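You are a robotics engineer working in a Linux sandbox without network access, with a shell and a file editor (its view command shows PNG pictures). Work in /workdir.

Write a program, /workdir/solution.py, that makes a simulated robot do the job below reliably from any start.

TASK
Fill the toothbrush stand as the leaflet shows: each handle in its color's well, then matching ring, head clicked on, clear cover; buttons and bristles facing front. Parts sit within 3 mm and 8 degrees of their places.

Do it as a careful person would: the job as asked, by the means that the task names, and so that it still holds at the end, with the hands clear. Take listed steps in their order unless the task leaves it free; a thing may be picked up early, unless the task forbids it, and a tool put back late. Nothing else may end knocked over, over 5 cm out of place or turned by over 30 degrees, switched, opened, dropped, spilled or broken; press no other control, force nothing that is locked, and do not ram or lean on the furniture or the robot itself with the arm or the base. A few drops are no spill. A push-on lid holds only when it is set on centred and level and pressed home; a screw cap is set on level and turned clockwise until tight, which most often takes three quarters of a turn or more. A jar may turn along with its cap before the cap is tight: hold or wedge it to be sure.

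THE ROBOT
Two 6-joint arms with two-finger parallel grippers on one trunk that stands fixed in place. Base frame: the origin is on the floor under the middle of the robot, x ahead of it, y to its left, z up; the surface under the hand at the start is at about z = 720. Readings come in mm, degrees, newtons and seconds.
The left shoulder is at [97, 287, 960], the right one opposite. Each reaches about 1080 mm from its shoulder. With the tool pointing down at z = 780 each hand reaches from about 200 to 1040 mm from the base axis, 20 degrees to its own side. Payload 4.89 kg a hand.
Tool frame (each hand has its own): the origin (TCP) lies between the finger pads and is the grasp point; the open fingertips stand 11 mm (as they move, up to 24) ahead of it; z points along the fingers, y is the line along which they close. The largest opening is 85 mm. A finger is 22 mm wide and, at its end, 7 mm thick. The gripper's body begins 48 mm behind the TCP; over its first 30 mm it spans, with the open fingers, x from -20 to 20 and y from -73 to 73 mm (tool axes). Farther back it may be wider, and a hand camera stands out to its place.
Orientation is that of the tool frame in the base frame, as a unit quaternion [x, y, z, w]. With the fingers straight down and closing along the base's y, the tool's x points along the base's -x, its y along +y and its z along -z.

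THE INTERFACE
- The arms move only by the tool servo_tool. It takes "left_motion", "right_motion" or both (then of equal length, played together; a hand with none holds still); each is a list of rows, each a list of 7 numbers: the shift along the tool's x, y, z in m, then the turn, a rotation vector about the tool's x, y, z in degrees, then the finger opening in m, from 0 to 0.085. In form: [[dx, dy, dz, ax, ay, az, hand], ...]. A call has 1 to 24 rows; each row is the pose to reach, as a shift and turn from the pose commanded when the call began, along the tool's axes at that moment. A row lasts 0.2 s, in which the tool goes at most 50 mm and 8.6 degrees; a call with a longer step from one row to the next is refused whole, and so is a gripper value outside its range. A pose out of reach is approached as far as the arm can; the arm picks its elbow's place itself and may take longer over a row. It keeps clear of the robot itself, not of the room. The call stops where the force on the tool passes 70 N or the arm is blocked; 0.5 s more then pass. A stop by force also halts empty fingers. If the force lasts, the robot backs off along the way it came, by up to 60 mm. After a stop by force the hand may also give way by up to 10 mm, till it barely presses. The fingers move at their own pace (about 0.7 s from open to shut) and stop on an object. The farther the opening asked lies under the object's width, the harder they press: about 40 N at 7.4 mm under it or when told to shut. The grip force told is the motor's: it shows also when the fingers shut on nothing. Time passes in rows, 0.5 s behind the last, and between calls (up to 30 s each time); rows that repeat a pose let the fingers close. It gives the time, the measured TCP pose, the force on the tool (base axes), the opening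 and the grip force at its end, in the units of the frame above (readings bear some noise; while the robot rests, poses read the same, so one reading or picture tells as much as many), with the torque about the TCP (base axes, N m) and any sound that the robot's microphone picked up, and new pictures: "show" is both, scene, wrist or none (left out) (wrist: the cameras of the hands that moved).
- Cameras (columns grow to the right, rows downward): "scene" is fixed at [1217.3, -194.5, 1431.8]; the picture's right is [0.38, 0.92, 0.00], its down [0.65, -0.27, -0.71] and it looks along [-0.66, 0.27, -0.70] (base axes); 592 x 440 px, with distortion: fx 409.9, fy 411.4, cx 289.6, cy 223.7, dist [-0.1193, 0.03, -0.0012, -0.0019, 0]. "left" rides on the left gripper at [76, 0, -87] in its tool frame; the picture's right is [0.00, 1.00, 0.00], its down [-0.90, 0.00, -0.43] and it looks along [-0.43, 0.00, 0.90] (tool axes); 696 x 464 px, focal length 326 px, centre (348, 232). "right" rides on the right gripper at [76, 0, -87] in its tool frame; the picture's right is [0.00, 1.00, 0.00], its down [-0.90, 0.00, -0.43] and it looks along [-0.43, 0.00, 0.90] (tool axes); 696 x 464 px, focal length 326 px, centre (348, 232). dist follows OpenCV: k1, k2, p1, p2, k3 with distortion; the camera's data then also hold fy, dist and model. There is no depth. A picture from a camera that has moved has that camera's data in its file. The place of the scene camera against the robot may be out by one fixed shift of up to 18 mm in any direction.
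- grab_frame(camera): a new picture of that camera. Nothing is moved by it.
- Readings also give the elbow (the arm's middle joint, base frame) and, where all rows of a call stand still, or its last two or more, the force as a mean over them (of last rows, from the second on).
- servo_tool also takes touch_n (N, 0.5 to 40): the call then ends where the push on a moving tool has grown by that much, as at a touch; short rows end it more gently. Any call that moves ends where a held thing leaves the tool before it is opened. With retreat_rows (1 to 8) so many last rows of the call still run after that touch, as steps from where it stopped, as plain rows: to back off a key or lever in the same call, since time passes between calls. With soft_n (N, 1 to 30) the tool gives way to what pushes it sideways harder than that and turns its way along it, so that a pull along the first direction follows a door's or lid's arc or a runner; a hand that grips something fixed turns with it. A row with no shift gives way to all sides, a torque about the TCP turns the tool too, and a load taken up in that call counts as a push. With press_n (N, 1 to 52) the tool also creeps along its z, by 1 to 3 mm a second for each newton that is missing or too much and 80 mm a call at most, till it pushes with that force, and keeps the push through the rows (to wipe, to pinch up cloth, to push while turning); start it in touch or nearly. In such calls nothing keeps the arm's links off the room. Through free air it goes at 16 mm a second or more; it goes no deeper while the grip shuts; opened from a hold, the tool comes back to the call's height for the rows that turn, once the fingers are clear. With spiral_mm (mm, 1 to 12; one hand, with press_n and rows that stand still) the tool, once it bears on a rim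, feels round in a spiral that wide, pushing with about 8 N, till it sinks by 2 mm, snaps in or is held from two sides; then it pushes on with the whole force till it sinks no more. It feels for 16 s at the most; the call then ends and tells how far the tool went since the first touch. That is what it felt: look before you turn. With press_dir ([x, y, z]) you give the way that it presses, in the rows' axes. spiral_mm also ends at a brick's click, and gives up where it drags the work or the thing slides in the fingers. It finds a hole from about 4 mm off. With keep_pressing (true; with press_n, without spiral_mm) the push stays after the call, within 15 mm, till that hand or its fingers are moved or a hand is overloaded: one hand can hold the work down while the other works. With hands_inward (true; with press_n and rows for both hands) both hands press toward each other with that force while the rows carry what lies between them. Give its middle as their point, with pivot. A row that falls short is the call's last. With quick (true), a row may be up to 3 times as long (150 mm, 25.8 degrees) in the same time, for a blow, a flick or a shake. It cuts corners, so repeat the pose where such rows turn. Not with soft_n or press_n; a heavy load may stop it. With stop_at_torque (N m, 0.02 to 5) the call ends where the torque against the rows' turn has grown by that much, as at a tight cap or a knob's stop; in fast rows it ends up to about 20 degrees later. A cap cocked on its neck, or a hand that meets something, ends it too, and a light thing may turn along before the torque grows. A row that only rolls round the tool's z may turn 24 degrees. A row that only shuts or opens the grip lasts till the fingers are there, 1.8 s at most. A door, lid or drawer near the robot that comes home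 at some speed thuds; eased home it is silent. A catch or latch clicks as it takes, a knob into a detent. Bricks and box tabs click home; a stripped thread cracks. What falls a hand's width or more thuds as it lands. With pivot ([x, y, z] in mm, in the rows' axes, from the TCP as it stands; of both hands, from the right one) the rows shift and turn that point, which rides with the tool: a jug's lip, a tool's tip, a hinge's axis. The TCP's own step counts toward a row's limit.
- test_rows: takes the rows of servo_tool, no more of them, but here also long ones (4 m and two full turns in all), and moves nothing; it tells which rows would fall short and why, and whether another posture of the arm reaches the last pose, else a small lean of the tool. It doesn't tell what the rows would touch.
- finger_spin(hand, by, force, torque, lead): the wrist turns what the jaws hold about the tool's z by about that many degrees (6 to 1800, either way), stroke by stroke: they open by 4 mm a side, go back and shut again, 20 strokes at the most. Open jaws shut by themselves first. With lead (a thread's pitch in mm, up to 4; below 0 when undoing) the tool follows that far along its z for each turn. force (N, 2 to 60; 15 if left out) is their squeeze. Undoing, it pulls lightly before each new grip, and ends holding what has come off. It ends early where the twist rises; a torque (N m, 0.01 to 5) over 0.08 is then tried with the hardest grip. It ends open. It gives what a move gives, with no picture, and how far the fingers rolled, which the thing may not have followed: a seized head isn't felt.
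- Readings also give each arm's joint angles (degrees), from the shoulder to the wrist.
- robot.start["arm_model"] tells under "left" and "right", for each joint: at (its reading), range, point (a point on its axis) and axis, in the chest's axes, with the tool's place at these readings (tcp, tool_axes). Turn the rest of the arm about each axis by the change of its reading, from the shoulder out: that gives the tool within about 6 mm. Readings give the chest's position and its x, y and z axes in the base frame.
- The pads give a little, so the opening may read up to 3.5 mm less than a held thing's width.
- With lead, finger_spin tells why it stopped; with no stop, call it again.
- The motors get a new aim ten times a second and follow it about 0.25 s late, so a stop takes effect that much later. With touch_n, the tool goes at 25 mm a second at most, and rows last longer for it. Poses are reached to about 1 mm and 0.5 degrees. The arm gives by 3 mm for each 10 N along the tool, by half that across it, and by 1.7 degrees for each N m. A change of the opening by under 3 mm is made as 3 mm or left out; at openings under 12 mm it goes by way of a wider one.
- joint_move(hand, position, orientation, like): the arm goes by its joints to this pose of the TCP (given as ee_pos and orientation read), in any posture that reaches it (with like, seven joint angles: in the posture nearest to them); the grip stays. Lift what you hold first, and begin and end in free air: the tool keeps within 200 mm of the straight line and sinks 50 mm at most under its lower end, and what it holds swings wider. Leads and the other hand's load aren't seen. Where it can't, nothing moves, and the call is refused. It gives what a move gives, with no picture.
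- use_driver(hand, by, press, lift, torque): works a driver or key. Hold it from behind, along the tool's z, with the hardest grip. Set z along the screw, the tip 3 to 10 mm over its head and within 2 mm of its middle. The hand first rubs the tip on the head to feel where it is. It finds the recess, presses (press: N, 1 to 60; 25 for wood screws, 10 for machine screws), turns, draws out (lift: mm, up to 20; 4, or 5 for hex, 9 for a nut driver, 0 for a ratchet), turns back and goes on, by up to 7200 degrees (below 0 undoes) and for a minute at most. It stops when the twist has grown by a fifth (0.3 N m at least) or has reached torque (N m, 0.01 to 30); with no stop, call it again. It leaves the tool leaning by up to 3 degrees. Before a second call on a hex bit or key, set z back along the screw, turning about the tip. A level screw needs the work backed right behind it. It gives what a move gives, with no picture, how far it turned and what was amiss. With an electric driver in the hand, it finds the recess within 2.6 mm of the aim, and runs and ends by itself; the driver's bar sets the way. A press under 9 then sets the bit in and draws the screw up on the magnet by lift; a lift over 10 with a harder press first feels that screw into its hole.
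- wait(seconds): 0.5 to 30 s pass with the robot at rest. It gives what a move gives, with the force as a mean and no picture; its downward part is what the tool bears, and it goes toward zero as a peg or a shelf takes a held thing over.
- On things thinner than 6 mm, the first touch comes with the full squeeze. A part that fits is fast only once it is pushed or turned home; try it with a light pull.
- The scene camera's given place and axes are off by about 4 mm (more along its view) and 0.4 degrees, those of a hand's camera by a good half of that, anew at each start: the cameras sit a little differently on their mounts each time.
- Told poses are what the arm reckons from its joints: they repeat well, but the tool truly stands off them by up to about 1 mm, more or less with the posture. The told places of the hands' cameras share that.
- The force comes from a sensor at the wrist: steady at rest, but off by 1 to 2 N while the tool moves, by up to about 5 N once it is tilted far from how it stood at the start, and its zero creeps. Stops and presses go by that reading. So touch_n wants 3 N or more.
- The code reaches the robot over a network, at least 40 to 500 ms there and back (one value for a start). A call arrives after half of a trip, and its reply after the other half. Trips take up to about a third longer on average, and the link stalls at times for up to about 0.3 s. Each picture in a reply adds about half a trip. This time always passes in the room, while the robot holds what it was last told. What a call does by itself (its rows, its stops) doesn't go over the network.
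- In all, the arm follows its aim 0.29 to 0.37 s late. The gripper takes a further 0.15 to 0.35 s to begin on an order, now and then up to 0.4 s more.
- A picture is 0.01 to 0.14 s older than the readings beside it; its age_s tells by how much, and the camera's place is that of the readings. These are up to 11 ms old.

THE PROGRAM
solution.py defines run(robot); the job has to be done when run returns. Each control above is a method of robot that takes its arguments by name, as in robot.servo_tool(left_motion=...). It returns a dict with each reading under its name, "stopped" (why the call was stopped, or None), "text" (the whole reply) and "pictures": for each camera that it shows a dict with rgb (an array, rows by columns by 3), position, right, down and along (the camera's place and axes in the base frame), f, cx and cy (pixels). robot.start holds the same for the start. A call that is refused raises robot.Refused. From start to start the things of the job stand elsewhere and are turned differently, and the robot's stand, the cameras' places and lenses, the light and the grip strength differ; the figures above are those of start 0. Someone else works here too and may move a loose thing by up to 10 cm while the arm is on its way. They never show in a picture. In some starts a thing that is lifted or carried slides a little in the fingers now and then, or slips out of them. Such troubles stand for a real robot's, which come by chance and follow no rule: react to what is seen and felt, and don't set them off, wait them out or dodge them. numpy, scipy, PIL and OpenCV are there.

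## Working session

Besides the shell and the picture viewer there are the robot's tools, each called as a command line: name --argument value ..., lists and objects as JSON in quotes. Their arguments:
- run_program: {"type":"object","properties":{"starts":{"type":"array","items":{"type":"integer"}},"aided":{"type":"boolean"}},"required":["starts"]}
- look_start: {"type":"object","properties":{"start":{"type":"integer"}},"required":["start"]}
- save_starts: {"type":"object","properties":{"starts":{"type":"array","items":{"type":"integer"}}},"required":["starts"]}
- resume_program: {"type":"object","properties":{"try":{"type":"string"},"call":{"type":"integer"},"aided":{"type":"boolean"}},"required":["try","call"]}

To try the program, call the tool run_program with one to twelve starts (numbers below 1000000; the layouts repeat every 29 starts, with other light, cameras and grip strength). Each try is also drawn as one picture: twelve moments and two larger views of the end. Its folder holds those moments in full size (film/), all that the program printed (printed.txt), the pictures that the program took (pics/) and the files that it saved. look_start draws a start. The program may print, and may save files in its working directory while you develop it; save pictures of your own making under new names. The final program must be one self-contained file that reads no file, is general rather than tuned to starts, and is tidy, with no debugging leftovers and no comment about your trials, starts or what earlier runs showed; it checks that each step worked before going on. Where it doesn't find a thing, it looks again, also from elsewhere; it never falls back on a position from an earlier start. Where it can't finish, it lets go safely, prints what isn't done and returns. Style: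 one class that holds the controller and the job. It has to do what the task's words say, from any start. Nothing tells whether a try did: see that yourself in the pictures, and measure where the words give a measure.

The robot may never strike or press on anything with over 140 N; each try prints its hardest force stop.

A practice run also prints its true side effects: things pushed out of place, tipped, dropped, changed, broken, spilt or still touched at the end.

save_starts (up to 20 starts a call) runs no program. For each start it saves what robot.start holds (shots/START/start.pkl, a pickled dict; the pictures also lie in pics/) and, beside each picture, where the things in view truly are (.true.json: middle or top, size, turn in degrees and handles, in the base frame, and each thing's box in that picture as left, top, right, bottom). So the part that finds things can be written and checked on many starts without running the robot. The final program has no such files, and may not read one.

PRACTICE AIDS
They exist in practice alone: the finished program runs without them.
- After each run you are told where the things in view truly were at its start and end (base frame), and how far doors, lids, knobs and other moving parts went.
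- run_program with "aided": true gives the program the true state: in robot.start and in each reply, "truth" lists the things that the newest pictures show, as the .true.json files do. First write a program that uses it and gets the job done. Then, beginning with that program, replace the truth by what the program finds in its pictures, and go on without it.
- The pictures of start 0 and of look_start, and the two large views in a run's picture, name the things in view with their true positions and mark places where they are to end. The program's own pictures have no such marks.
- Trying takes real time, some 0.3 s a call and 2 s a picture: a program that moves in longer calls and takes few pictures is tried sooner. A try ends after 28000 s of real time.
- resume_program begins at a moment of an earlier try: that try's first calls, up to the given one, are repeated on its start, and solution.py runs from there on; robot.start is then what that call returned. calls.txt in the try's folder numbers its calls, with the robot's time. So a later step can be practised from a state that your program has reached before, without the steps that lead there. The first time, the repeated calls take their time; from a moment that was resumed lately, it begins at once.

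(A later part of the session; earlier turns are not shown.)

```bash
cd /workdir; ls; cat src/00_head.py; cat src/10_geom.py
```

```text
crop.py
dev
mont.py
pics
runs
shots
solution.py
src
start0
tab.py
"""Fills the toothbrush stand: handles, name rings, brush heads and clear covers.

Lengths are in mm and angles in degrees. Every part is a body of revolution, given by the
middle of its foot, its axis (from foot to top) and, where it has one, its front.
"""
from types import SimpleNamespace as Record

import cv2
import numpy as np
from scipy import ndimage
from scipy.optimize import least_squares
from scipy.spatial.transform import Rotation

UP = np.array([0.0, 0.0, 1.0])
ARMS = ("right", "left")

# The robot: link lengths, and the least and greatest value of each joint that is used.
UPPER_ARM, FOREARM, WRIST_OFFSET, WRIST_LINK, TOOL_LENGTH = 425.0, 392.2, 133.7, 100.0, 242.0
INWARD = {"right": 1.0, "left": -1.0}
JOINT_LOW = np.array([-110.0, -60.0, 14.0, -60.0, 18.0, -168.0])
JOINT_HIGH = np.array([110.0, 105.0, 156.0, 88.0, 162.0, 168.0])
CAMERA_PLACE = np.array([76.0, 0.0, -87.0])

# The stand and its board. Heights count from the stand's top, places from its middle.
ROUGH_TABLE = 720.0
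MAT, TABLE, WELL_FLOOR = -34.0, -46.0, -28.0
COLOURS = ("pink", "blue", "yellow", "green")
WELL_X = dict(zip(COLOURS, (-93.0, -31.0, 31.0, 93.0)))
BAND_INNER, BAND_OUTER = 16.35, 22.3
BOARD_MIDDLE, BOARD_HALF = np.array([0.0, -65.0]), np.array([320.0, 135.0])
CUPS = [(x, 5.0) for x in (-275.0, -200.0, 200.0, 275.0)]
PEGS = [(x, -80.0) for x in (-240.0, -170.0, 170.0, 240.0)]
LEAFLET_WIDTH, LEAFLET_LENGTH, LEAFLET_LEAN = 420.0, 305.0, 30.0

# Colours as (log red/green, log yellow/blue).
TINTS = {"pink": (0.65, 0.0), "blue": (-0.65, -0.85), "yellow": (0.13, 1.3), "green": (-0.8, 0.1)}


# ---------------------------------------------------------------- geometry

def unit(v):
    v = np.asarray(v, float)
    return v / np.maximum(np.linalg.norm(v, axis=-1, keepdims=True), 1e-9)


def dot(a, b):
    return np.sum(a * b, axis=-1)


def level(heading):
    """The horizontal unit vector with this heading."""
    a = np.radians(heading)
    return np.stack([np.cos(a), np.sin(a), np.zeros_like(a)], -1)


def heading_of(v):
    return np.degrees(np.arctan2(v[..., 1], v[..., 0]))


def wrap(angle):
    return (angle + 180.0) % 360.0 - 180.0


def angle_between(a, b):
    return np.degrees(np.arccos(np.clip(dot(unit(a), unit(b)), -1, 1)))


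def turn(vector):
    """The rotation matrix of a rotation vector."""
    return Rotation.from_rotvec(vector, degrees=True).as_matrix()


def turn_between(start, end):
    """The rotation vector from one orientation to another, in the axes of the first."""
    return Rotation.from_matrix(start.T @ end).as_rotvec(degrees=True)


def frame_of(axis, front=None):
    """Axes whose z is this axis and whose x lies toward front."""
    if front is None:
        front = np.array([1.0, 0.0, 0.0]) if abs(axis[2]) > 0.7 else UP
    side = unit(np.cross(axis, front))
    return np.stack([np.cross(side, axis), side, axis], -1)


def pointing(heading, tilt=0.0):
    """The tool pointing down, leant toward a heading, with its camera on the trailing side."""
    ahead, t = level(heading), np.radians(tilt)
    return frame_of(np.sin(t) * ahead - np.cos(t) * UP, -np.cos(t) * ahead - np.sin(t) * UP)


def rod(start, axis, length, radius):
    return Record(middle=start + axis * length / 2, axes=frame_of(axis),
                  half=np.array([radius, radius, length / 2]), round=True)


def box(middle, axes, half):
    return Record(middle=np.asarray(middle, float), axes=axes, half=np.asarray(half, float),
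                  round=False)


def distance_to(solid, points):
    local = np.abs((points - solid.middle) @ solid.axes)
    if solid.round:
        local = np.stack([np.hypot(local[..., 0], local[..., 1]), local[..., 2]], -1)
    over = local - solid.half[-local.shape[-1]:]
    return np.linalg.norm(np.maximum(over, 0), axis=-1) + np.minimum(over.max(-1), 0)


def least_gap(centres, radii, solids, enough):
    """For each set of balls, how far it stays from the solids, up to what is enough."""
    gaps = np.full(len(centres), float(enough))
    low = (centres - radii[:, None]).min(1) - enough
    high = (centres + radii[:, None]).max(1) + enough
    for solid in solids:
        extent = np.abs(solid.axes) @ solid.half
        near = ((low < solid.middle + extent) & (high > solid.middle - extent)).all(1)
        if near.any():
            gaps[near] = np.minimum(gaps[near], (distance_to(solid, centres[near]) - radii).min(1))
    return gaps


# ---------------------------------------------------------------- the robot's shape

def arm_chain(base, inward, joints):
    """Elbow, the three wrist points and the tool's pose for rows of joint values.

    The values: the arm's heading, shoulder, elbow, the wrist's rise, its swing and its roll.
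    """
    _, shoulder, bend, rise, swing, roll = np.radians(joints).T[..., None]
    ahead, left = level(joints[:, 0]), level(joints[:, 0] + 90)
    elbow = base + UPPER_ARM * (np.sin(shoulder) * ahead + np.cos(shoulder) * UP)
    first = elbow + FOREARM * (np.sin(shoulder + bend) * ahead + np.cos(shoulder + bend) * UP)
    second = first + inward * WRIST_OFFSET * left
    link = np.cos(rise) * ahead + np.sin(rise) * UP
    third = second + WRIST_LINK * link
    z = np.cos(swing) * left + np.sin(swing) * np.cross(link, left) * -1
    x = -np.cos(roll) * link + np.sin(roll) * np.cross(z, link)
    return Record(elbow=elbow, first=first, second=second, third=third, left=left, link=link,
                  position=third + TOOL_LENGTH * z, axes=np.stack([x, np.cross(z, x), z], -1))


def arm_joints(base, inward, positions, axes):
    """Joint values for rows of tool poses; NaN where a pose is out of reach."""
    x, z = axes[..., 0], axes[..., 2]
    third = positions - TOOL_LENGTH * z - base
    with np.errstate(invalid="ignore"):
        out = np.hypot(third[:, 0], third[:, 1])
        heading = heading_of(third) - inward * np.degrees(np.arcsin(WRIST_OFFSET / out))
        ahead, left = level(heading), level(heading + 90)
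        link = unit(np.cross(z, left))
        first = third - WRIST_LINK * link
        far, high = dot(first, ahead), first[:, 2]
        bend = np.arccos((far ** 2 + high ** 2 - UPPER_ARM ** 2 - FOREARM ** 2)
                         / (2 * UPPER_ARM * FOREARM))
    shoulder = np.arctan2(far, high) - np.arctan2(FOREARM * np.sin(bend),
                                                  UPPER_ARM + FOREARM * np.cos(bend))
    rise = np.arctan2(link[:, 2], dot(link, ahead))
    swing = np.arccos(np.clip(dot(z, left), -1, 1))
    roll = np.arctan2(dot(x, np.cross(z, link)), -dot(x, link))
    return np.column_stack([heading, np.degrees([shoulder, bend, rise, swing, roll]).T])


def fingertip(opening):
    """How far the fingertips stand ahead of the TCP."""
    return np.sqrt(57.1 ** 2 - (opening / 2 - 4.9) ** 2) - 32.0


def hand_balls(opening):
    """The hand as balls in the tool frame: rows of x, y, z, radius and safety margin."""
    tip, pad = fingertip(opening), opening / 2
    swing = np.radians(41.2) - np.arcsin((pad - 4.9) / 57.1)
    knuckle = (30.6 + 31.5 * np.cos(swing) + 3.8 * np.sin(swing),
               -83.5 + 31.5 * np.sin(swing) - 3.8 * np.cos(swing))
    links = [((pad + 3.5, tip - 3.5), (pad + 3.5, tip - 34), 6, (-7.5, 0, 7.5), 3.5, 0.5),
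             ((pad + 7, tip - 9), (pad + 7, tip - 36), 4, (-3, 3), 4.5, 0.5),
             ((pad + 9, tip - 44), (pad + 16, tip - 49), 2, (-7, 7), 7, 1.5),
             ((pad + 24.5, tip - 50), knuckle, 6, (-10.5, 0, 10.5), 6.5, 1.5),
             ((pad + 7.8, tip - 52), (12.7, -77), 3, (-13, 13), 6, 1.5),
             ((8, -65), (28, -80), 3, (0,), 14, 1.5),
             ((45, -80), (45, -80), 1, (0,), 13, 3),
             ((24, -112), (24, -112), 1, (-12, 12), 13, 4)]
    balls = [(x, side * y, z, radius, margin)
             for start, end, count, across, radius, margin in links
             for y, z in np.linspace(start, end, count) for x in across for side in (-1, 1)]
    balls += [(0, 0, z, 41, 4) for z in (-135, -170, -205)]
    balls += [(82, 0, -104, 23, 4), (50, 0, -116, 12, 4), (24, 0, -112, 14, 4),
              (-42, 0, -100, 25, 4)]
    return np.array(balls, float)


def arm_balls(chain, inward):
    """Centres and radii (with their margin) of balls along the forearm and the wrist."""
    z, inner = chain.axes[..., 2], inward * chain.left
    centres = [chain.elbow + t * (chain.first - chain.elbow) for t in np.linspace(0, 0.85, 7)]
    centres += [chain.first + s * inner for s in (-25, 25, 75)]
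    centres += [chain.second + s * chain.link for s in (-25, 15, 55)]
    centres += [chain.third + s * z for s in (-25, 10)]
    return np.stack(centres, 1), np.array([75, 66, 60, 58, 58, 58, 58] + [57] * 8, float)
```

```bash
cd /workdir; cat dev/geo.py dev/base.py tab.py mont.py crop.py; ls runs shots | head -80; ls shots/0 shots/0/pics
```

```text
import json,cv2,numpy as np
def load(f):
    c=json.load(open(f.replace('.png','.json'))); c={k:(np.array(v) if isinstance(v,list) else v) for k,v in c.items()}
    c['rgb']=cv2.imread(f)[...,::-1].copy(); return c
def proj(c,P):
    P=np.asarray(P,float)-c['position']; z=P@c['along']; x=P@c['right']/z; y=P@c['down']/z
    if 'dist' in c:
        k1,k2,p1,p2,k3=c['dist']; r=x*x+y*y; s=1+k1*r+k2*r*r
        x,y=x*s+2*p1*x*y+p2*(r+2*x*x),y*s+p1*(r+2*y*y)+2*p2*x*y
    return np.stack([c['cx']+c['f']*x,c['cy']+c.get('fy',c['f'])*y],-1)
def ray(c,uv):
    uv=np.asarray(uv,float)
    x=(uv[...,0]-c['cx'])/c['f']; y=(uv[...,1]-c['cy'])/c.get('fy',c['f'])
    if 'dist' in c:
        xy=cv2.undistortPoints(np.stack([x,y],-1).reshape(-1,1,2),np.eye(3),np.array(c['dist'],float)).reshape(uv.shape); x,y=xy[...,0],xy[...,1]
    d=c['along']+x[...,None]*c['right']+y[...,None]*c['down']; return d/np.linalg.norm(d,axis=-1,keepdims=True)
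def onz(c,uv,z):
    d=ray(c,uv); return c['position']+d*((z-c['position'][2])/d[...,2])[...,None]
def tri(obs):
    A=0;b=0
    for c,uv in obs:
        d=ray(c,uv); M=np.eye(3)-np.outer(d,d); A=A+M; b=b+M@c['position']
    p=np.linalg.solve(A,b); return p.round(1),[ (proj(c,p)-uv).round(1).tolist() for c,uv in obs]
def ortho(c,z,x0,x1,y0,y1,s):
    X,Y=np.meshgrid(np.arange(x0,x1,1/s),np.arange(y1,y0,-1/s))
    uv=proj(c,np.stack([X,Y,0*X+z],-1)).astype(np.float32)
    return cv2.remap(c['rgb'],uv[...,0],uv[...,1],cv2.INTER_CUBIC)
import numpy as np, cv2, pickle, math
from scipy.spatial.transform import Rotation as Rot
np.set_printoptions(precision=1,suppress=True,linewidth=200)
CAM_P=np.array([76.,0,-87]); CAM_AL=np.array([-0.43,0,0.903])
def Rz(a): return Rot.from_euler('z',a,degrees=True).as_matrix()
def Ry(a): return Rot.from_euler('y',a,degrees=True).as_matrix()
def Rx(a): return Rot.from_euler('x',a,degrees=True).as_matrix()
DOWN=np.diag([-1.,1,-1])
def T(yaw,pitch=0): return Rz(yaw)@Ry(-pitch)@DOWN
class B:
    def __init__(s,robot):
        s.r=robot; s.st=dict(robot.start); s.op={h:s.st[h+'_grip_width'] for h in('left','right')}
        s.cmd={h:s.pose(h) for h in('left','right')}
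    def pose(s,h):
        return np.array(s.st[h+'_ee_pos'],float),Rot.from_quat(s.st[h+'_orientation']).as_matrix()
    def rep(s,h,tag):
        p,R=s.pose(h); c,Rc=s.cmd[h]
        print(tag,'t',s.st['t'],'p',p,'err',p-c,'aerr',Rot.from_matrix(R@Rc.T).as_rotvec(degrees=True),'F',s.st[h+'_contact_force'],'w',s.st[h+'_grip_width'],s.st[h+'_finger_force'],
          [l[:150] for l in s.st['text'].split('\n') if not l.startswith(('t:','left','right','chest'))])
    def go(s,h,p=None,R=None,op=None,step=45,ast=8,show=None,hold=0,tag=None,**kw):
        if op is not None: s.op[h]=op
        p=s.cmd[h][0] if p is None else np.array(p,float)
        if R is None: R=s.cmd[h][1]
        while True:
            p0,R0=s.cmd[h]
            d=R0.T@(p-p0); rv=Rot.from_matrix(R0.T@R).as_rotvec(degrees=True)
            n=max(1,int(np.ceil(max(np.linalg.norm(d)/step,np.linalg.norm(rv)/ast))))
            m=min(n,24-hold)
            rows=[[*(d*k/n/1000),*(rv*k/n),min(s.op[h],85)/1000] for k in range(1,m+1)]
            if m==n: rows+=[rows[-1]]*hold
            a={h+'_motion':[[float(x) for x in r] for r in rows]}
            if show and m==n: a['show']=show
            res=s.r.servo_tool(**a,**kw); s.st.update(res)
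            s.cmd[h]=(p0+R0@d*m/n,R0@Rot.from_rotvec(rv*m/n,degrees=True).as_matrix())
            if res['stopped'] or (m==n and tag): s.rep(h,tag)
            if res['stopped'] or 'press_n' in kw: s.cmd[h]=s.pose(h); return res
            if m==n: return res
    def look(s,h,target,dist,yaw,pitch):
        R=T(yaw,pitch)
        p=np.array(target)-R@CAM_AL*dist-R@CAM_P
        return s.go(h,p,R,show='wrist',hold=1,tag='look')
    def wait(s,h,t=0.5,tag='wait'):
        s.st.update(s.r.wait(seconds=t)); s.rep(h,tag)
    def truth(s,key):
        r=s.r.grab_frame(camera='scene')
        for t in r.get('truth',[]):
            if key in t['name']: print('   ',t['name'],t['centre'],t['yaw'],t['tilt'],t['foot_top_z'])
    def fine(s,h,p,R=None,tag=None,**kw):
        if R is None: R=s.cmd[h][1]
        for k in range(4):
            s.cmd[h]=s.pose(h); s.go(h,p,R,hold=1)
            if np.linalg.norm(s.pose(h)[0]-p)<.35: break
        s.cmd[h]=(np.array(p,float),R)
        if tag: s.rep(h,tag+str(k))
import json,pickle,sys
for s in map(int,sys.argv[1:]):
    th={}
    for c in ['scene','left','right']:
        for t in json.load(open(f'shots/{s}/pics/000_{c}.true.json'))['things']:
            th[(t['name'],tuple(t['centre']))]=t
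    st=pickle.load(open(f'shots/{s}/start.pkl','rb'))
    print('== ',s,len(th),'cam',st['pictures']['scene']['position'],st['pictures']['scene']['rgb'].shape,round(st['pictures']['scene']['f']),st['pictures']['left']['f'],st['pictures']['left']['rgb'].shape,'L',st['left_ee_pos'],'R',st['right_ee_pos'], st['chest position'])
    for key,ab in [('handle','H'),('head','B'),('ring','R'),('cover','C')]:
        print('  ',ab,'; '.join(f"{t['name'][0] if ab in 'HR' else ''} {t['centre'][0]:.0f},{t['centre'][1]:.0f},{t['centre'][2]:.0f} y{t['yaw']:.0f}"+(f" T{t['tilt']}" if t['tilt'] else '') for k,t in sorted(th.items(),key=lambda k:k[0][1]) if key in k[0]))
import sys,cv2,numpy as np
out=sys.argv[1]; n=int(sys.argv[2]); fs=sys.argv[3:]
ims=[cv2.imread(f) for f in fs]
h=max(i.shape[0] for i in ims); w=max(i.shape[1] for i in ims)
R=(len(ims)+n-1)//n
M=np.zeros((R*h,n*w,3),np.uint8)
for k,i in enumerate(ims):
    M[k//n*h:k//n*h+i.shape[0],k%n*w:k%n*w+i.shape[1]]=i
    cv2.putText(M,fs[k][-28:],(k%n*w+3,k//n*h+12),0,0.4,(0,255,255),1)
cv2.imwrite(out,M)
import sys,cv2,numpy as np
# crop.py out scale file:x0,y0,x1,y1[:r] ...
out=sys.argv[1]; sc=float(sys.argv[2]); ims=[]
for a in sys.argv[3:]:
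    p=a.split(':'); im=cv2.imread(p[0]); x0,y0,x1,y1=map(int,p[1].split(','))
    c=cv2.resize(im[y0:y1,x0:x1],None,fx=sc,fy=sc,interpolation=cv2.INTER_CUBIC)
    if len(p)>2: c=c[::-1,::-1]
    ims.append(c)
h=max(i.shape[0] for i in ims)
cv2.imwrite(out,np.hstack([np.pad(i,((0,h-i.shape[0]),(0,4),(0,0))) for i in ims]))
runs:
002_start1
004_start0
005_start0
006_start0
007_start0
008_start0
009_start0
010_start3

shots:
0
1
10
11
12
13
14
15
16
17
18
19
2
20
21
22
23
24
25
26
27
28
29
3
30
31
32
33
34
35
36
37
38
39
4
5
6
7
8
9
shots/0:
pics
start.pkl

shots/0/pics:
000_left.json
000_left.png
000_left.true.json
000_right.json
000_right.png
000_right.true.json
000_scene.json
000_scene.png
000_scene.true.json
```

```bash
cd /workdir; python tab.py $(seq 0 28); cat shots/0/pics/000_scene.true.json | head -60
```

```text
==  0 16 cam [1217.3 -194.5 1431.8] (440, 592, 3) 410 326.0 (464, 696, 3) L [613.0, 433.4, 1001.6] R [535.2, -168.0, 1022.9] [-0.1, 0.1, 960.0]
   H g 405,118,803 y-55; b 480,118,803 y40; p 880,118,803 y-30; y 955,118,803 y60
   B  590,13,768 y25;  650,13,768 y-40;  710,12,768 y10;  770,13,768 y55
   R y 342,115,724 y-77; p 418,-52,736 y-86; g 815,-37,736 y0; b 836,-139,724 y175
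   C  359,198,763 y30;  435,213,763 y174;  838,169,775 y101;  982,-15,775 y59
==  1 16 cam [ 868.  -191.7 1655.3] (440, 592, 3) 408 326.0 (464, 696, 3) L [525.1, 314.6, 1036.4] R [678.5, -229.1, 1004.2] [0.0, -0.1, 960.1]
   H g 405,68,803 y-55; b 480,68,803 y40; p 880,68,803 y-30; y 955,68,803 y60
   B  590,-37,768 y25;  650,-37,768 y-40;  710,-38,768 y10;  770,-37,768 y55
   R p 453,-109,736 y127; y 621,-122,736 y16; g 815,-87,736 y0; b 880,-87,736 y0
   C  545,-15,775 y-107;  597,130,775 y69;  824,177,733 y-8 T90;  926,-124,775 y-150
==  2 16 cam [1098.  -364.4 1477. ] (440, 592, 3) 450 326.0 (464, 696, 3) L [667.2, 373.8, 1064.4] R [640.0, -301.5, 1089.7] [0.0, 0.0, 960.1]
   H g 405,68,803 y-55; b 480,68,803 y40; p 880,68,803 y-30; y 955,68,803 y60
   B  590,-37,768 y25;  650,-37,768 y-40;  710,-38,768 y10;  770,-37,768 y55
   R y 375,-107,736 y153; p 549,-149,724 y-129; g 815,-87,736 y0; b 879,-119,736 y35
   C  505,163,763 y23;  548,-62,775 y-14;  618,-120,775 y120;  848,175,739 y-1 T83
==  3 16 cam [ 384.6 -255.7 1667.1] (440, 592, 3) 402 326.0 (464, 696, 3) L [583.7, 241.8, 1049.7] R [660.6, -298.0, 1000.1] [0.0, 0.0, 959.9]
   H g 405,-32,803 y-55; b 480,-32,803 y40; p 880,-32,803 y-30; y 955,-32,803 y60
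   B  590,-137,768 y25;  650,-137,768 y-40;  710,-138,768 y10;  770,-137,768 y55
   R y 483,-263,724 y-148 T180; p 548,-251,724 y79; g 815,-187,736 y0; b 875,-218,736 y-26
   C  374,-181,775 y150;  446,-160,775 y20;  803,29,775 y-98;  955,-174,775 y29
==  4 16 cam [ 567.3 -292.5 1655.3] (440, 592, 3) 476 326.0 (464, 696, 3) L [536.5, 162.4, 1035.7] R [624.6, -355.2, 1061.9] [-0.1, 0.0, 959.8]
   H g 405,-32,803 y-55; b 480,-32,803 y40; p 880,-32,803 y-30; y 955,-32,803 y60
   B  590,-137,768 y25;  650,-137,768 y-40;  710,-137,768 y10;  770,-137,768 y55
   R p 508,-231,736 y-58; y 605,-219,736 y-120; g 815,-187,736 y0; b 874,-216,736 y-40
   C  409,-147,775 y-34;  512,75,743 y-12 T77;  850,-117,775 y0;  957,-191,775 y20
==  5 16 cam [ 875.3 -199.2 1668.9] (440, 592, 3) 450 326.0 (464, 696, 3) L [569.4, 310.0, 1050.2] R [528.4, -186.3, 1067.1] [0.0, 0.1, 960.0]
   H g 405,68,803 y-55; b 480,68,803 y40; p 880,68,803 y-30; y 955,68,803 y60
   B  590,-37,768 y25;  650,-37,768 y-40;  710,-37,768 y10;  770,-37,768 y55
   R y 391,-143,730 y180 T53; p 553,-160,724 y-34 T180; b 803,-201,724 y-8; g 815,-87,736 y0
   C  437,-59,775 y102;  528,165,763 y150;  764,176,745 y11 T74;  912,132,775 y139
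==  6 16 cam [ 857.6 -177.8 1664.2] (440, 592, 3) 418 326.0 (464, 696, 3) L [553.6, 370.4, 1049.4] R [552.1, -96.7, 1069.8] [0.1, 0.0, 959.9]
   H g 405,118,803 y-55; b 480,118,803 y40; p 880,118,803 y-30; y 955,118,803 y60
   B  590,13,768 y25;  650,13,768 y-40;  710,12,768 y10;  770,13,768 y55
   R y 412,-67,736 y27; p 512,-100,724 y-107; b 861,-15,736 y-31; g 874,-94,731 y65 T55
   C  487,6,775 y-158;  491,232,733 y-2 T90;  598,-83,775 y-45;  948,-49,775 y102
==  7 16 cam [ 688.6 -131.3 1689.1] (440, 592, 3) 496 326.0 (464, 696, 3) L [648.9, 416.6, 1071.9] R [539.3, -154.4, 1031.8] [0.1, 0.1, 960.0]
   H g 405,168,803 y-55; b 480,168,803 y40; p 880,168,803 y-30; y 955,168,803 y60
   B  590,63,768 y25;  650,63,768 y-40;  710,62,768 y10;  770,63,768 y55
   R p 409,-8,736 y-130; y 586,-23,736 y91; g 815,13,736 y0; b 878,-31,736 y179
   C  382,81,775 y-83;  488,42,775 y31;  711,277,733 y11 T90;  922,30,775 y-55
==  8 16 cam [1129.9 -157.7 1563.4] (440, 592, 3) 450 326.0 (464, 696, 3) L [626.9, 248.8, 1082.1] R [523.1, -201.7, 1036.7] [0.0, -0.1, 960.0]
   H g 405,68,803 y-55; b 480,68,803 y40; p 880,68,803 y-30; y 955,68,803 y60
   B  590,-37,768 y25;  650,-37,768 y-40;  710,-38,768 y10;  770,-37,768 y55
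   R y 437,-128,736 y57; p 607,-136,736 y-136; g 839,-183,724 y76; b 858,-95,736 y-18
   C  439,124,775 y0;  534,-71,775 y-56;  762,131,775 y-175;  898,17,775 y-9
==  9 16 cam [ 706.9 -180.3 1671.5] (440, 592, 3) 515 326.0 (464, 696, 3) L [572.2, 353.7, 985.4] R [714.6, -309.0, 984.8] [0.2, -0.1, 960.2]
   H g 405,68,803 y-55; b 480,68,803 y40; p 880,68,803 y-30; y 955,68,803 y60
   B  590,-37,768 y25;  650,-37,768 y-40;  710,-38,768 y10;  770,-37,768 y55
   R p 450,-109,736 y-80; y 516,-151,724 y107; g 815,-87,736 y0; b 880,-87,736 y0
   C  466,115,775 y-100;  601,166,763 y-159;  899,125,775 y-144;  931,-82,775 y54
==  10 16 cam [ 809.  -305.2 1679.4] (440, 592, 3) 452 326.0 (464, 696, 3) L [513.1, 225.6, 990.3] R [610.5, -216.0, 1041.4] [-0.1, -0.1, 960.2]
   H g 405,18,803 y-55; b 480,18,803 y40; p 880,18,803 y-30; y 955,18,803 y60
   B  590,-87,768 y25;  650,-87,768 y-40;  710,-88,768 y10;  770,-87,768 y55
   R y 517,-199,724 y64; p 567,-193,731 y105 T54; g 815,-137,736 y0; b 880,-137,736 y0
   C  375,129,733 y0 T90;  594,-130,775 y40;  775,134,733 y2 T90;  831,141,733 y-1 T90
==  11 16 cam [ 568.8 -290.1 1667.5] (440, 592, 3) 470 326.0 (464, 696, 3) L [690.8, 340.1, 992.0] R [618.9, -329.2, 1051.4] [0.0, -0.1, 959.7]
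   H g 455,18,803 y-55; b 530,18,803 y40; p 930,18,803 y-30; y 1005,18,803 y60
   B  640,-87,768 y25;  700,-87,768 y-40;  760,-88,768 y10;  820,-87,768 y55
   R p 453,-193,731 y29 T52; y 494,-173,736 y40; g 865,-137,736 y0; b 915,-231,724 y-93
   C  487,-108,775 y35;  573,97,763 y-70;  760,78,775 y3;  937,126,733 y-179 T90
==  12 16 cam [1089.3 -247.  1551.7] (440, 592, 3) 418 326.0 (464, 696, 3) L [641.9, 330.8, 986.6] R [679.5, -335.7, 985.1] [0.0, 0.0, 960.0]
   H g 405,18,803 y-55; b 480,18,803 y40; p 880,18,803 y-30; y 955,18,803 y60
   B  590,-87,768 y25;  650,-87,768 y-40;  710,-88,768 y10;  770,-87,768 y55
   R p 343,-81,724 y-71; y 461,-159,736 y23; g 815,-137,736 y0; b 858,-196,730 y154 T42
   C  431,124,747 y-14 T70;  449,-101,775 y-147;  910,-178,775 y74;  918,-114,775 y-74
==  13 16 cam [ 833.5 -421.6 1977.3] (440, 592, 3) 543 326.0 (464, 696, 3) L [531.6, 279.6, 1039.0] R [614.8, -176.6, 1041.9] [0.0, 0.2, 960.1]
   H g 405,68,803 y-55; b 480,68,803 y40; p 880,68,803 y-30; y 955,68,803 y60
   B  590,-37,768 y25;  650,-37,768 y-40;  710,-38,768 y10;  770,-37,768 y55
   R y 397,-125,736 y-144; p 609,-109,736 y76; g 815,-87,736 y0; b 880,-87,736 y0
   C  484,0,775 y11;  535,179,733 y0 T90;  850,-17,775 y0;  948,-75,775 y149
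==  14 16 cam [ 501.6 -101.9 1650.1] (440, 592, 3) 435 326.0 (464, 696, 3) L [507.7, 353.1, 1046.2] R [545.0, -131.2, 1054.7] [0.0, 0.1, 960.0]
   H g 405,168,803 y-55; b 480,168,803 y40; p 880,168,803 y-30; y 955,168,803 y60
   B  590,63,768 y25;  650,63,768 y-40;  710,62,768 y10;  770,63,768 y55
   R p 480,-32,736 y-135; y 573,-3,736 y169; g 815,13,736 y0; b 880,13,736 y0
   C  421,226,775 y71;  539,272,749 y174 T68;  866,271,751 y-51 T64;  896,-36,775 y77
==  15 16 cam [ 731.9 -175.4 1676.2] (440, 592, 3) 470 326.0 (464, 696, 3) L [539.8, 267.9, 988.8] R [701.6, -220.9, 1002.3] [0.1, 0.0, 959.8]
   H g 405,68,803 y-55; b 480,68,803 y40; p 880,68,803 y-30; y 955,68,803 y60
   B  590,-37,768 y25;  650,-37,768 y-40;  710,-38,768 y10;  770,-37,768 y55
   R p 509,-151,724 y-140; y 602,-99,736 y71; g 859,-151,724 y123; b 880,-87,736 y0
   C  394,-8,775 y-172;  541,128,775 y101;  875,2,775 y92;  941,-84,775 y24
==  16 16 cam [1134.7 -207.9 1580.9] (440, 592, 3) 419 326.0 (464, 696, 3) L [574.3, 244.6, 992.9] R [673.3, -281.2, 1031.1] [0.0, 0.1, 960.0]
   H g 405,68,803 y-55; b 480,68,803 y40; p 880,68,803 y-30; y 955,68,803 y60
   B  590,-37,768 y25;  650,-37,768 y-40;  710,-38,768 y10;  770,-37,768 y55
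   R p 391,-125,736 y-25; y 523,-97,736 y102; g 815,-87,736 y0; b 880,-87,736 y0
   C  431,130,775 y103;  467,-10,775 y172;  892,-129,775 y-76;  969,-97,775 y148
==  17 16 cam [1100.1  -18.6 1592. ] (440, 592, 3) 418 326.0 (464, 696, 3) L [471.0, 383.2, 993.2] R [553.5, -87.5, 1088.1] [0.0, 0.0, 959.8]
   H g 405,168,803 y-55; b 480,168,803 y40; p 880,168,803 y-30; y 955,168,803 y60
   B  590,63,768 y25;  650,63,768 y-40;  710,62,768 y10;  770,63,768 y55
   R y 459,1,736 y-42; p 501,-36,736 y107; g 815,13,736 y0; b 880,13,736 y0
   C  329,269,733 y41 T90;  521,258,763 y-153;  861,231,775 y-129;  942,0,775 y-61
==  18 16 cam [ 719.9 -280.4 1702.8] (440, 592, 3) 514 326.0 (464, 696, 3) L [682.0, 291.7, 1033.0] R [506.3, -240.6, 1089.3] [0.0, 0.1, 960.1]
   H g 455,18,803 y-55; b 530,18,803 y40; p 930,18,803 y-30; y 1005,18,803 y60
   B  640,-87,768 y25;  700,-87,768 y-40;  760,-88,768 y10;  820,-87,768 y55
   R p 454,-215,724 y56 T180; y 636,-157,736 y-172; g 865,-137,736 y0; b 930,-137,736 y0
   C  456,68,775 y-147;  634,127,737 y6 T86;  905,123,746 y129 T71;  909,-231,733 y176 T90
==  19 16 cam [ 577.9 -165.9 1705.9] (440, 592, 3) 447 326.0 (464, 696, 3) L [710.5, 326.1, 1000.5] R [522.0, -203.3, 1068.3] [-0.1, -0.1, 960.0]
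   H g 405,68,803 y-55; b 480,68,803 y40; p 880,68,803 y-30; y 955,68,803 y60
   B  590,-37,768 y25;  650,-37,768 y-40;  710,-37,768 y10;  770,-37,768 y55
   R y 433,-143,731 y3 T53; p 545,-101,736 y175; g 848,-144,730 y-154 T47; b 871,-69,736 y165
   C  348,177,733 y-158 T90;  475,154,763 y63;  815,175,740 y133 T81;  850,-17,775 y0
==  20 16 cam [ 856.3 -203.9 1691.4] (440, 592, 3) 431 326.0 (464, 696, 3) L [661.8, 286.3, 1045.4] R [566.2, -237.4, 984.8] [-0.1, -0.1, 960.1]
   H g 405,68,803 y-55; b 480,68,803 y40; p 880,68,803 y-30; y 955,68,803 y60
   B  590,-37,768 y25;  650,-37,768 y-40;  710,-38,768 y10;  770,-37,768 y55
   R y 516,-150,724 y101; p 602,-98,736 y-179; g 815,-87,736 y0; b 869,-111,736 y177
   C  311,-24,733 y-88 T90;  420,-39,775 y106;  792,169,754 y180 T57;  987,-87,775 y-69
==  21 16 cam [ 910.1 -384.3 2018.6] (440, 592, 3) 543 326.0 (464, 696, 3) L [566.1, 291.0, 1035.6] R [516.2, -217.4, 1073.0] [-0.2, 0.0, 960.0]
   H g 405,68,803 y-55; b 480,68,803 y40; p 880,68,803 y-30; y 955,68,803 y60
   B  590,-37,768 y25;  650,-37,768 y-40;  710,-38,768 y10;  770,-37,768 y55
   R y 438,-85,736 y171; p 679,139,731 y72 T53; g 815,-87,736 y0; b 861,-90,736 y-51
   C  384,-29,775 y-136;  527,154,763 y-124;  924,-47,775 y147;  952,-194,733 y0 T90
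==  22 16 cam [ 770.4 -174.6 1698.1] (440, 592, 3) 486 326.0 (464, 696, 3) L [660.8, 252.1, 1029.0] R [543.3, -138.9, 1017.6] [0.0, 0.0, 960.0]
   H g 405,68,803 y-55; b 480,68,803 y40; p 880,68,803 y-30; y 955,68,803 y60
   B  590,-37,768 y25;  650,-37,768 y-40;  710,-38,768 y10;  770,-37,768 y55
   R p 529,-97,736 y-143; g 815,-87,736 y0; b 879,-126,736 y-58
   C  381,3,775 y88;  471,189,733 y5 T90;  869,180,733 y-180 T90;  979,-105,775 y-111
==  23 16 cam [1136.4  -66.  1598.2] (440, 592, 3) 437 326.0 (464, 696, 3) L [546.4, 304.4, 1022.1] R [609.2, -111.2, 984.9] [-0.1, 0.0, 960.0]
   H g 405,168,803 y-55; b 480,168,803 y40; p 880,168,803 y-30; y 955,168,803 y60
   B  590,63,768 y25;  650,63,768 y-40;  710,62,768 y10;  770,63,768 y55
   R y 472,-31,736 y176; g 786,-94,724 y-12; b 880,13,736 y0
   C  312,242,733 y53 T90;  441,291,733 y-180 T90;  897,65,775 y72;  930,0,775 y3
==  24 16 cam [ 736.2 -190.2 1679.7] (440, 592, 3) 516 326.0 (464, 696, 3) L [576.8, 285.5, 1025.1] R [518.2, -213.2, 1051.9] [0.0, -0.0, 960.0]
   H g 405,68,803 y-55; b 480,68,803 y40; p 880,68,803 y-30; y 955,68,803 y60
   B  590,-37,768 y25;  650,-37,768 y-40;  710,-38,768 y10;  770,-37,768 y55
   R y 501,-93,736 y-48; p 525,-150,724 y-151; g 783,-197,724 y-97; b 880,-87,736 y0
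   C  395,-34,775 y44;  609,-79,775 y-37;  736,174,749 y11 T67;  963,-98,775 y71
==  25 16 cam [ 715.3  232.9 1736.9] (440, 592, 3) 470 326.0 (464, 696, 3) L [488.6, 609.9, 1042.9] R [470.4, 59.4, 1077.5] [0.0, -0.2, 959.9]
   H g 380,334,803 y-10; b 433,387,803 y85; p 716,670,803 y15; y 769,723,803 y105
   B  585,391,768 y70;  627,433,768 y5;  670,476,768 y55;  712,518,768 y100
   R p 592,261,736 y95; y 618,354,736 y44; g 779,515,736 y45; b 846,540,736 y15
   C  250,348,733 y-90 T90;  523,313,775 y-125;  580,698,733 y50 T90;  586,624,775 y-35
==  26 16 cam [ 606.2 -255.5 1760. ] (440, 592, 3) 533 326.0 (464, 696, 3) L [520.8, 207.4, 1079.0] R [542.6, -139.8, 1014.9] [0.1, 0.1, 960.0]
   H g 405,68,803 y-55; b 480,68,803 y40; p 880,68,803 y-30; y 955,68,803 y60
   B  590,-37,768 y25;  650,-37,768 y-40;  710,-38,768 y10;  770,-37,768 y55
   R p 485,-127,736 y-24; y 620,-144,730 y-120 T49; g 815,-87,736 y0; b 880,-87,736 y0
   C  313,130,733 y84 T90;  920,-17,775 y0;  950,-182,733 y-178 T90
==  27 16 cam [ 811.5 -269.  1674.9] (440, 592, 3) 474 326.0 (464, 696, 3) L [538.4, 254.9, 1032.9] R [549.8, -106.9, 1080.9] [0.1, 0.2, 959.9]
   H g 405,118,803 y-55; b 480,118,803 y40; p 880,118,803 y-30; y 955,118,803 y60
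   B  590,13,768 y25;  650,13,768 y-40;  710,12,768 y10;  770,13,768 y55
   R p 514,-79,736 y-33; y 593,-67,736 y-108; b 861,-141,724 y-112; g 861,-36,736 y-139
   C  401,209,763 y-133;  482,199,763 y-9;  917,240,733 y178 T90;  965,-72,775 y49
==  28 16 cam [1144.3 -509.1 1329.6] (440, 592, 3) 445 326.0 (464, 696, 3) L [666.2, 278.0, 1066.9] R [568.8, -261.4, 1052.8] [-0.1, -0.1, 960.0]
   H g 405,68,803 y-55; b 480,68,803 y40; p 880,68,803 y-30; y 955,68,803 y60
   B  590,-37,768 y25;  650,-37,768 y-40;  710,-38,768 y10;  770,-37,768 y55
   R p 525,-151,724 y-79; y 582,-112,736 y26; g 815,-87,736 y0; b 875,-198,724 y-105
   C  406,-76,775 y121;  618,129,775 y-136;  917,126,775 y115;  984,-65,775 y65
{"time_s": 0.0, "things": [{"name": "pink sonic handle", "centre": [880.0, 118.0, 803.0], "size": [27.0, 27.0, 141.0], "yaw": -30.0, "tilt": 0, "foot_top_z": [732.0, 873.0], "box": [362, 283, 385, 331]}, {"name": "pink name ring", "centre": [418.0, -52.0, 736.0], "size": [21.0, 20.0, 8.0], "yaw": -86.0, "tilt": 0, "foot_top_z": [732.0, 740.0], "box": [212, 199, 220, 206]}, {"name": "brush cover", "centre": [435.0, 213.0, 763.0], "size": [27.0, 26.0, 86.0], "yaw": 174.0, "tilt": 0, "foot_top_z": [720.0, 806.0], "box": [309, 157, 321, 189]}, {"name": "blue sonic handle", "centre": [480.0, 118.0, 803.0], "size": [27.0, 27.0, 141.0], "yaw": 40.0, "tilt": 0, "foot_top_z": [732.0, 873.0], "box": [282, 155, 293, 200]}, {"name": "blue name ring", "centre": [836.0, -139.0, 724.0], "size": [21.0, 20.0, 8.0], "yaw": 175.0, "tilt": 0, "foot_top_z": [720.0, 728.0], "box": [227, 353, 239, 366]}, {"name": "brush cover", "centre": [359.0, 198.0, 763.0], "size": [27.0, 26.0, 86.0], "yaw": 30.0, "tilt": 0, "foot_top_z": [720.0, 806.0], "box": [293, 143, 303, 174]}, {"name": "yellow sonic handle",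 "centre": [955.0, 118.0, 803.0], "size": [27.0, 27.0, 141.0], "yaw": 60.0, "tilt": 0, "foot_top_z": [732.0, 873.0], "box": [382, 318, 410, 365]}, {"name": "yellow name ring", "centre": [342.0, 115.0, 724.0], "size": [21.0, 20.0, 8.0], "yaw": -77.0, "tilt": 0, "foot_top_z": [720.0, 728.0], "box": [264, 170, 271, 177]}, {"name": "brush cover", "centre": [838.0, 169.0, 775.0], "size": [27.0, 26.0, 86.0], "yaw": 101.0, "tilt": 0, "foot_top_z": [732.0, 818.0], "box": [376, 272, 393, 309]}, {"name": "green sonic handle", "centre": [405.0, 118.0, 803.0], "size": [27.0, 27.0, 141.0], "yaw": -55.0, "tilt": 0, "foot_top_z": [732.0, 873.0], "box": [270, 138, 282, 182]}, {"name": "green name ring", "centre": [815.0, -37.0, 736.0], "size": [21.0, 20.0, 8.0], "yaw": 0.0, "tilt": 0, "foot_top_z": [732.0, 740.0], "box": [275, 322, 286, 334]}, {"name": "brush cover", "centre": [982.0, -15.0, 775.0], "size": [27.0, 26.0, 86.0], "yaw": 59.0, "tilt": 0, "foot_top_z": [732.0, 818.0], "box": [322, 375, 343, 412]}, {"name": "sonic brush head", "centre": [590.0, 13.0, 768.0], "size": [14.0, 14.0, 72.0], "yaw": 25.0, "tilt": 0, "foot_top_z": [732.0, 804.0], "box": [258, 218, 267, 245]}, {"name": "sonic brush head", "centre": [650.0, 13.0, 768.0], "size": [14.0, 14.0, 72.0], "yaw": -40.0, "tilt": 0, "foot_top_z": [732.0, 804.0], "box": [269, 237, 277, 263]}, {"name": "sonic brush head", "centre": [710.0, 12.0, 768.0], "size": [14.0, 14.0, 72.0], "yaw": 10.0, "tilt": 0, "foot_top_z": [732.0, 804.0], "box": [279, 257, 288, 283]}, {"name": "sonic brush head", "centre": [770.0, 13.0, 768.0], "size": [14.0, 14.0, 72.0], "yaw": 55.0, "tilt": 0, "foot_top_z": [732.0, 804.0], "box": [291, 278, 299, 306]}]}
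```

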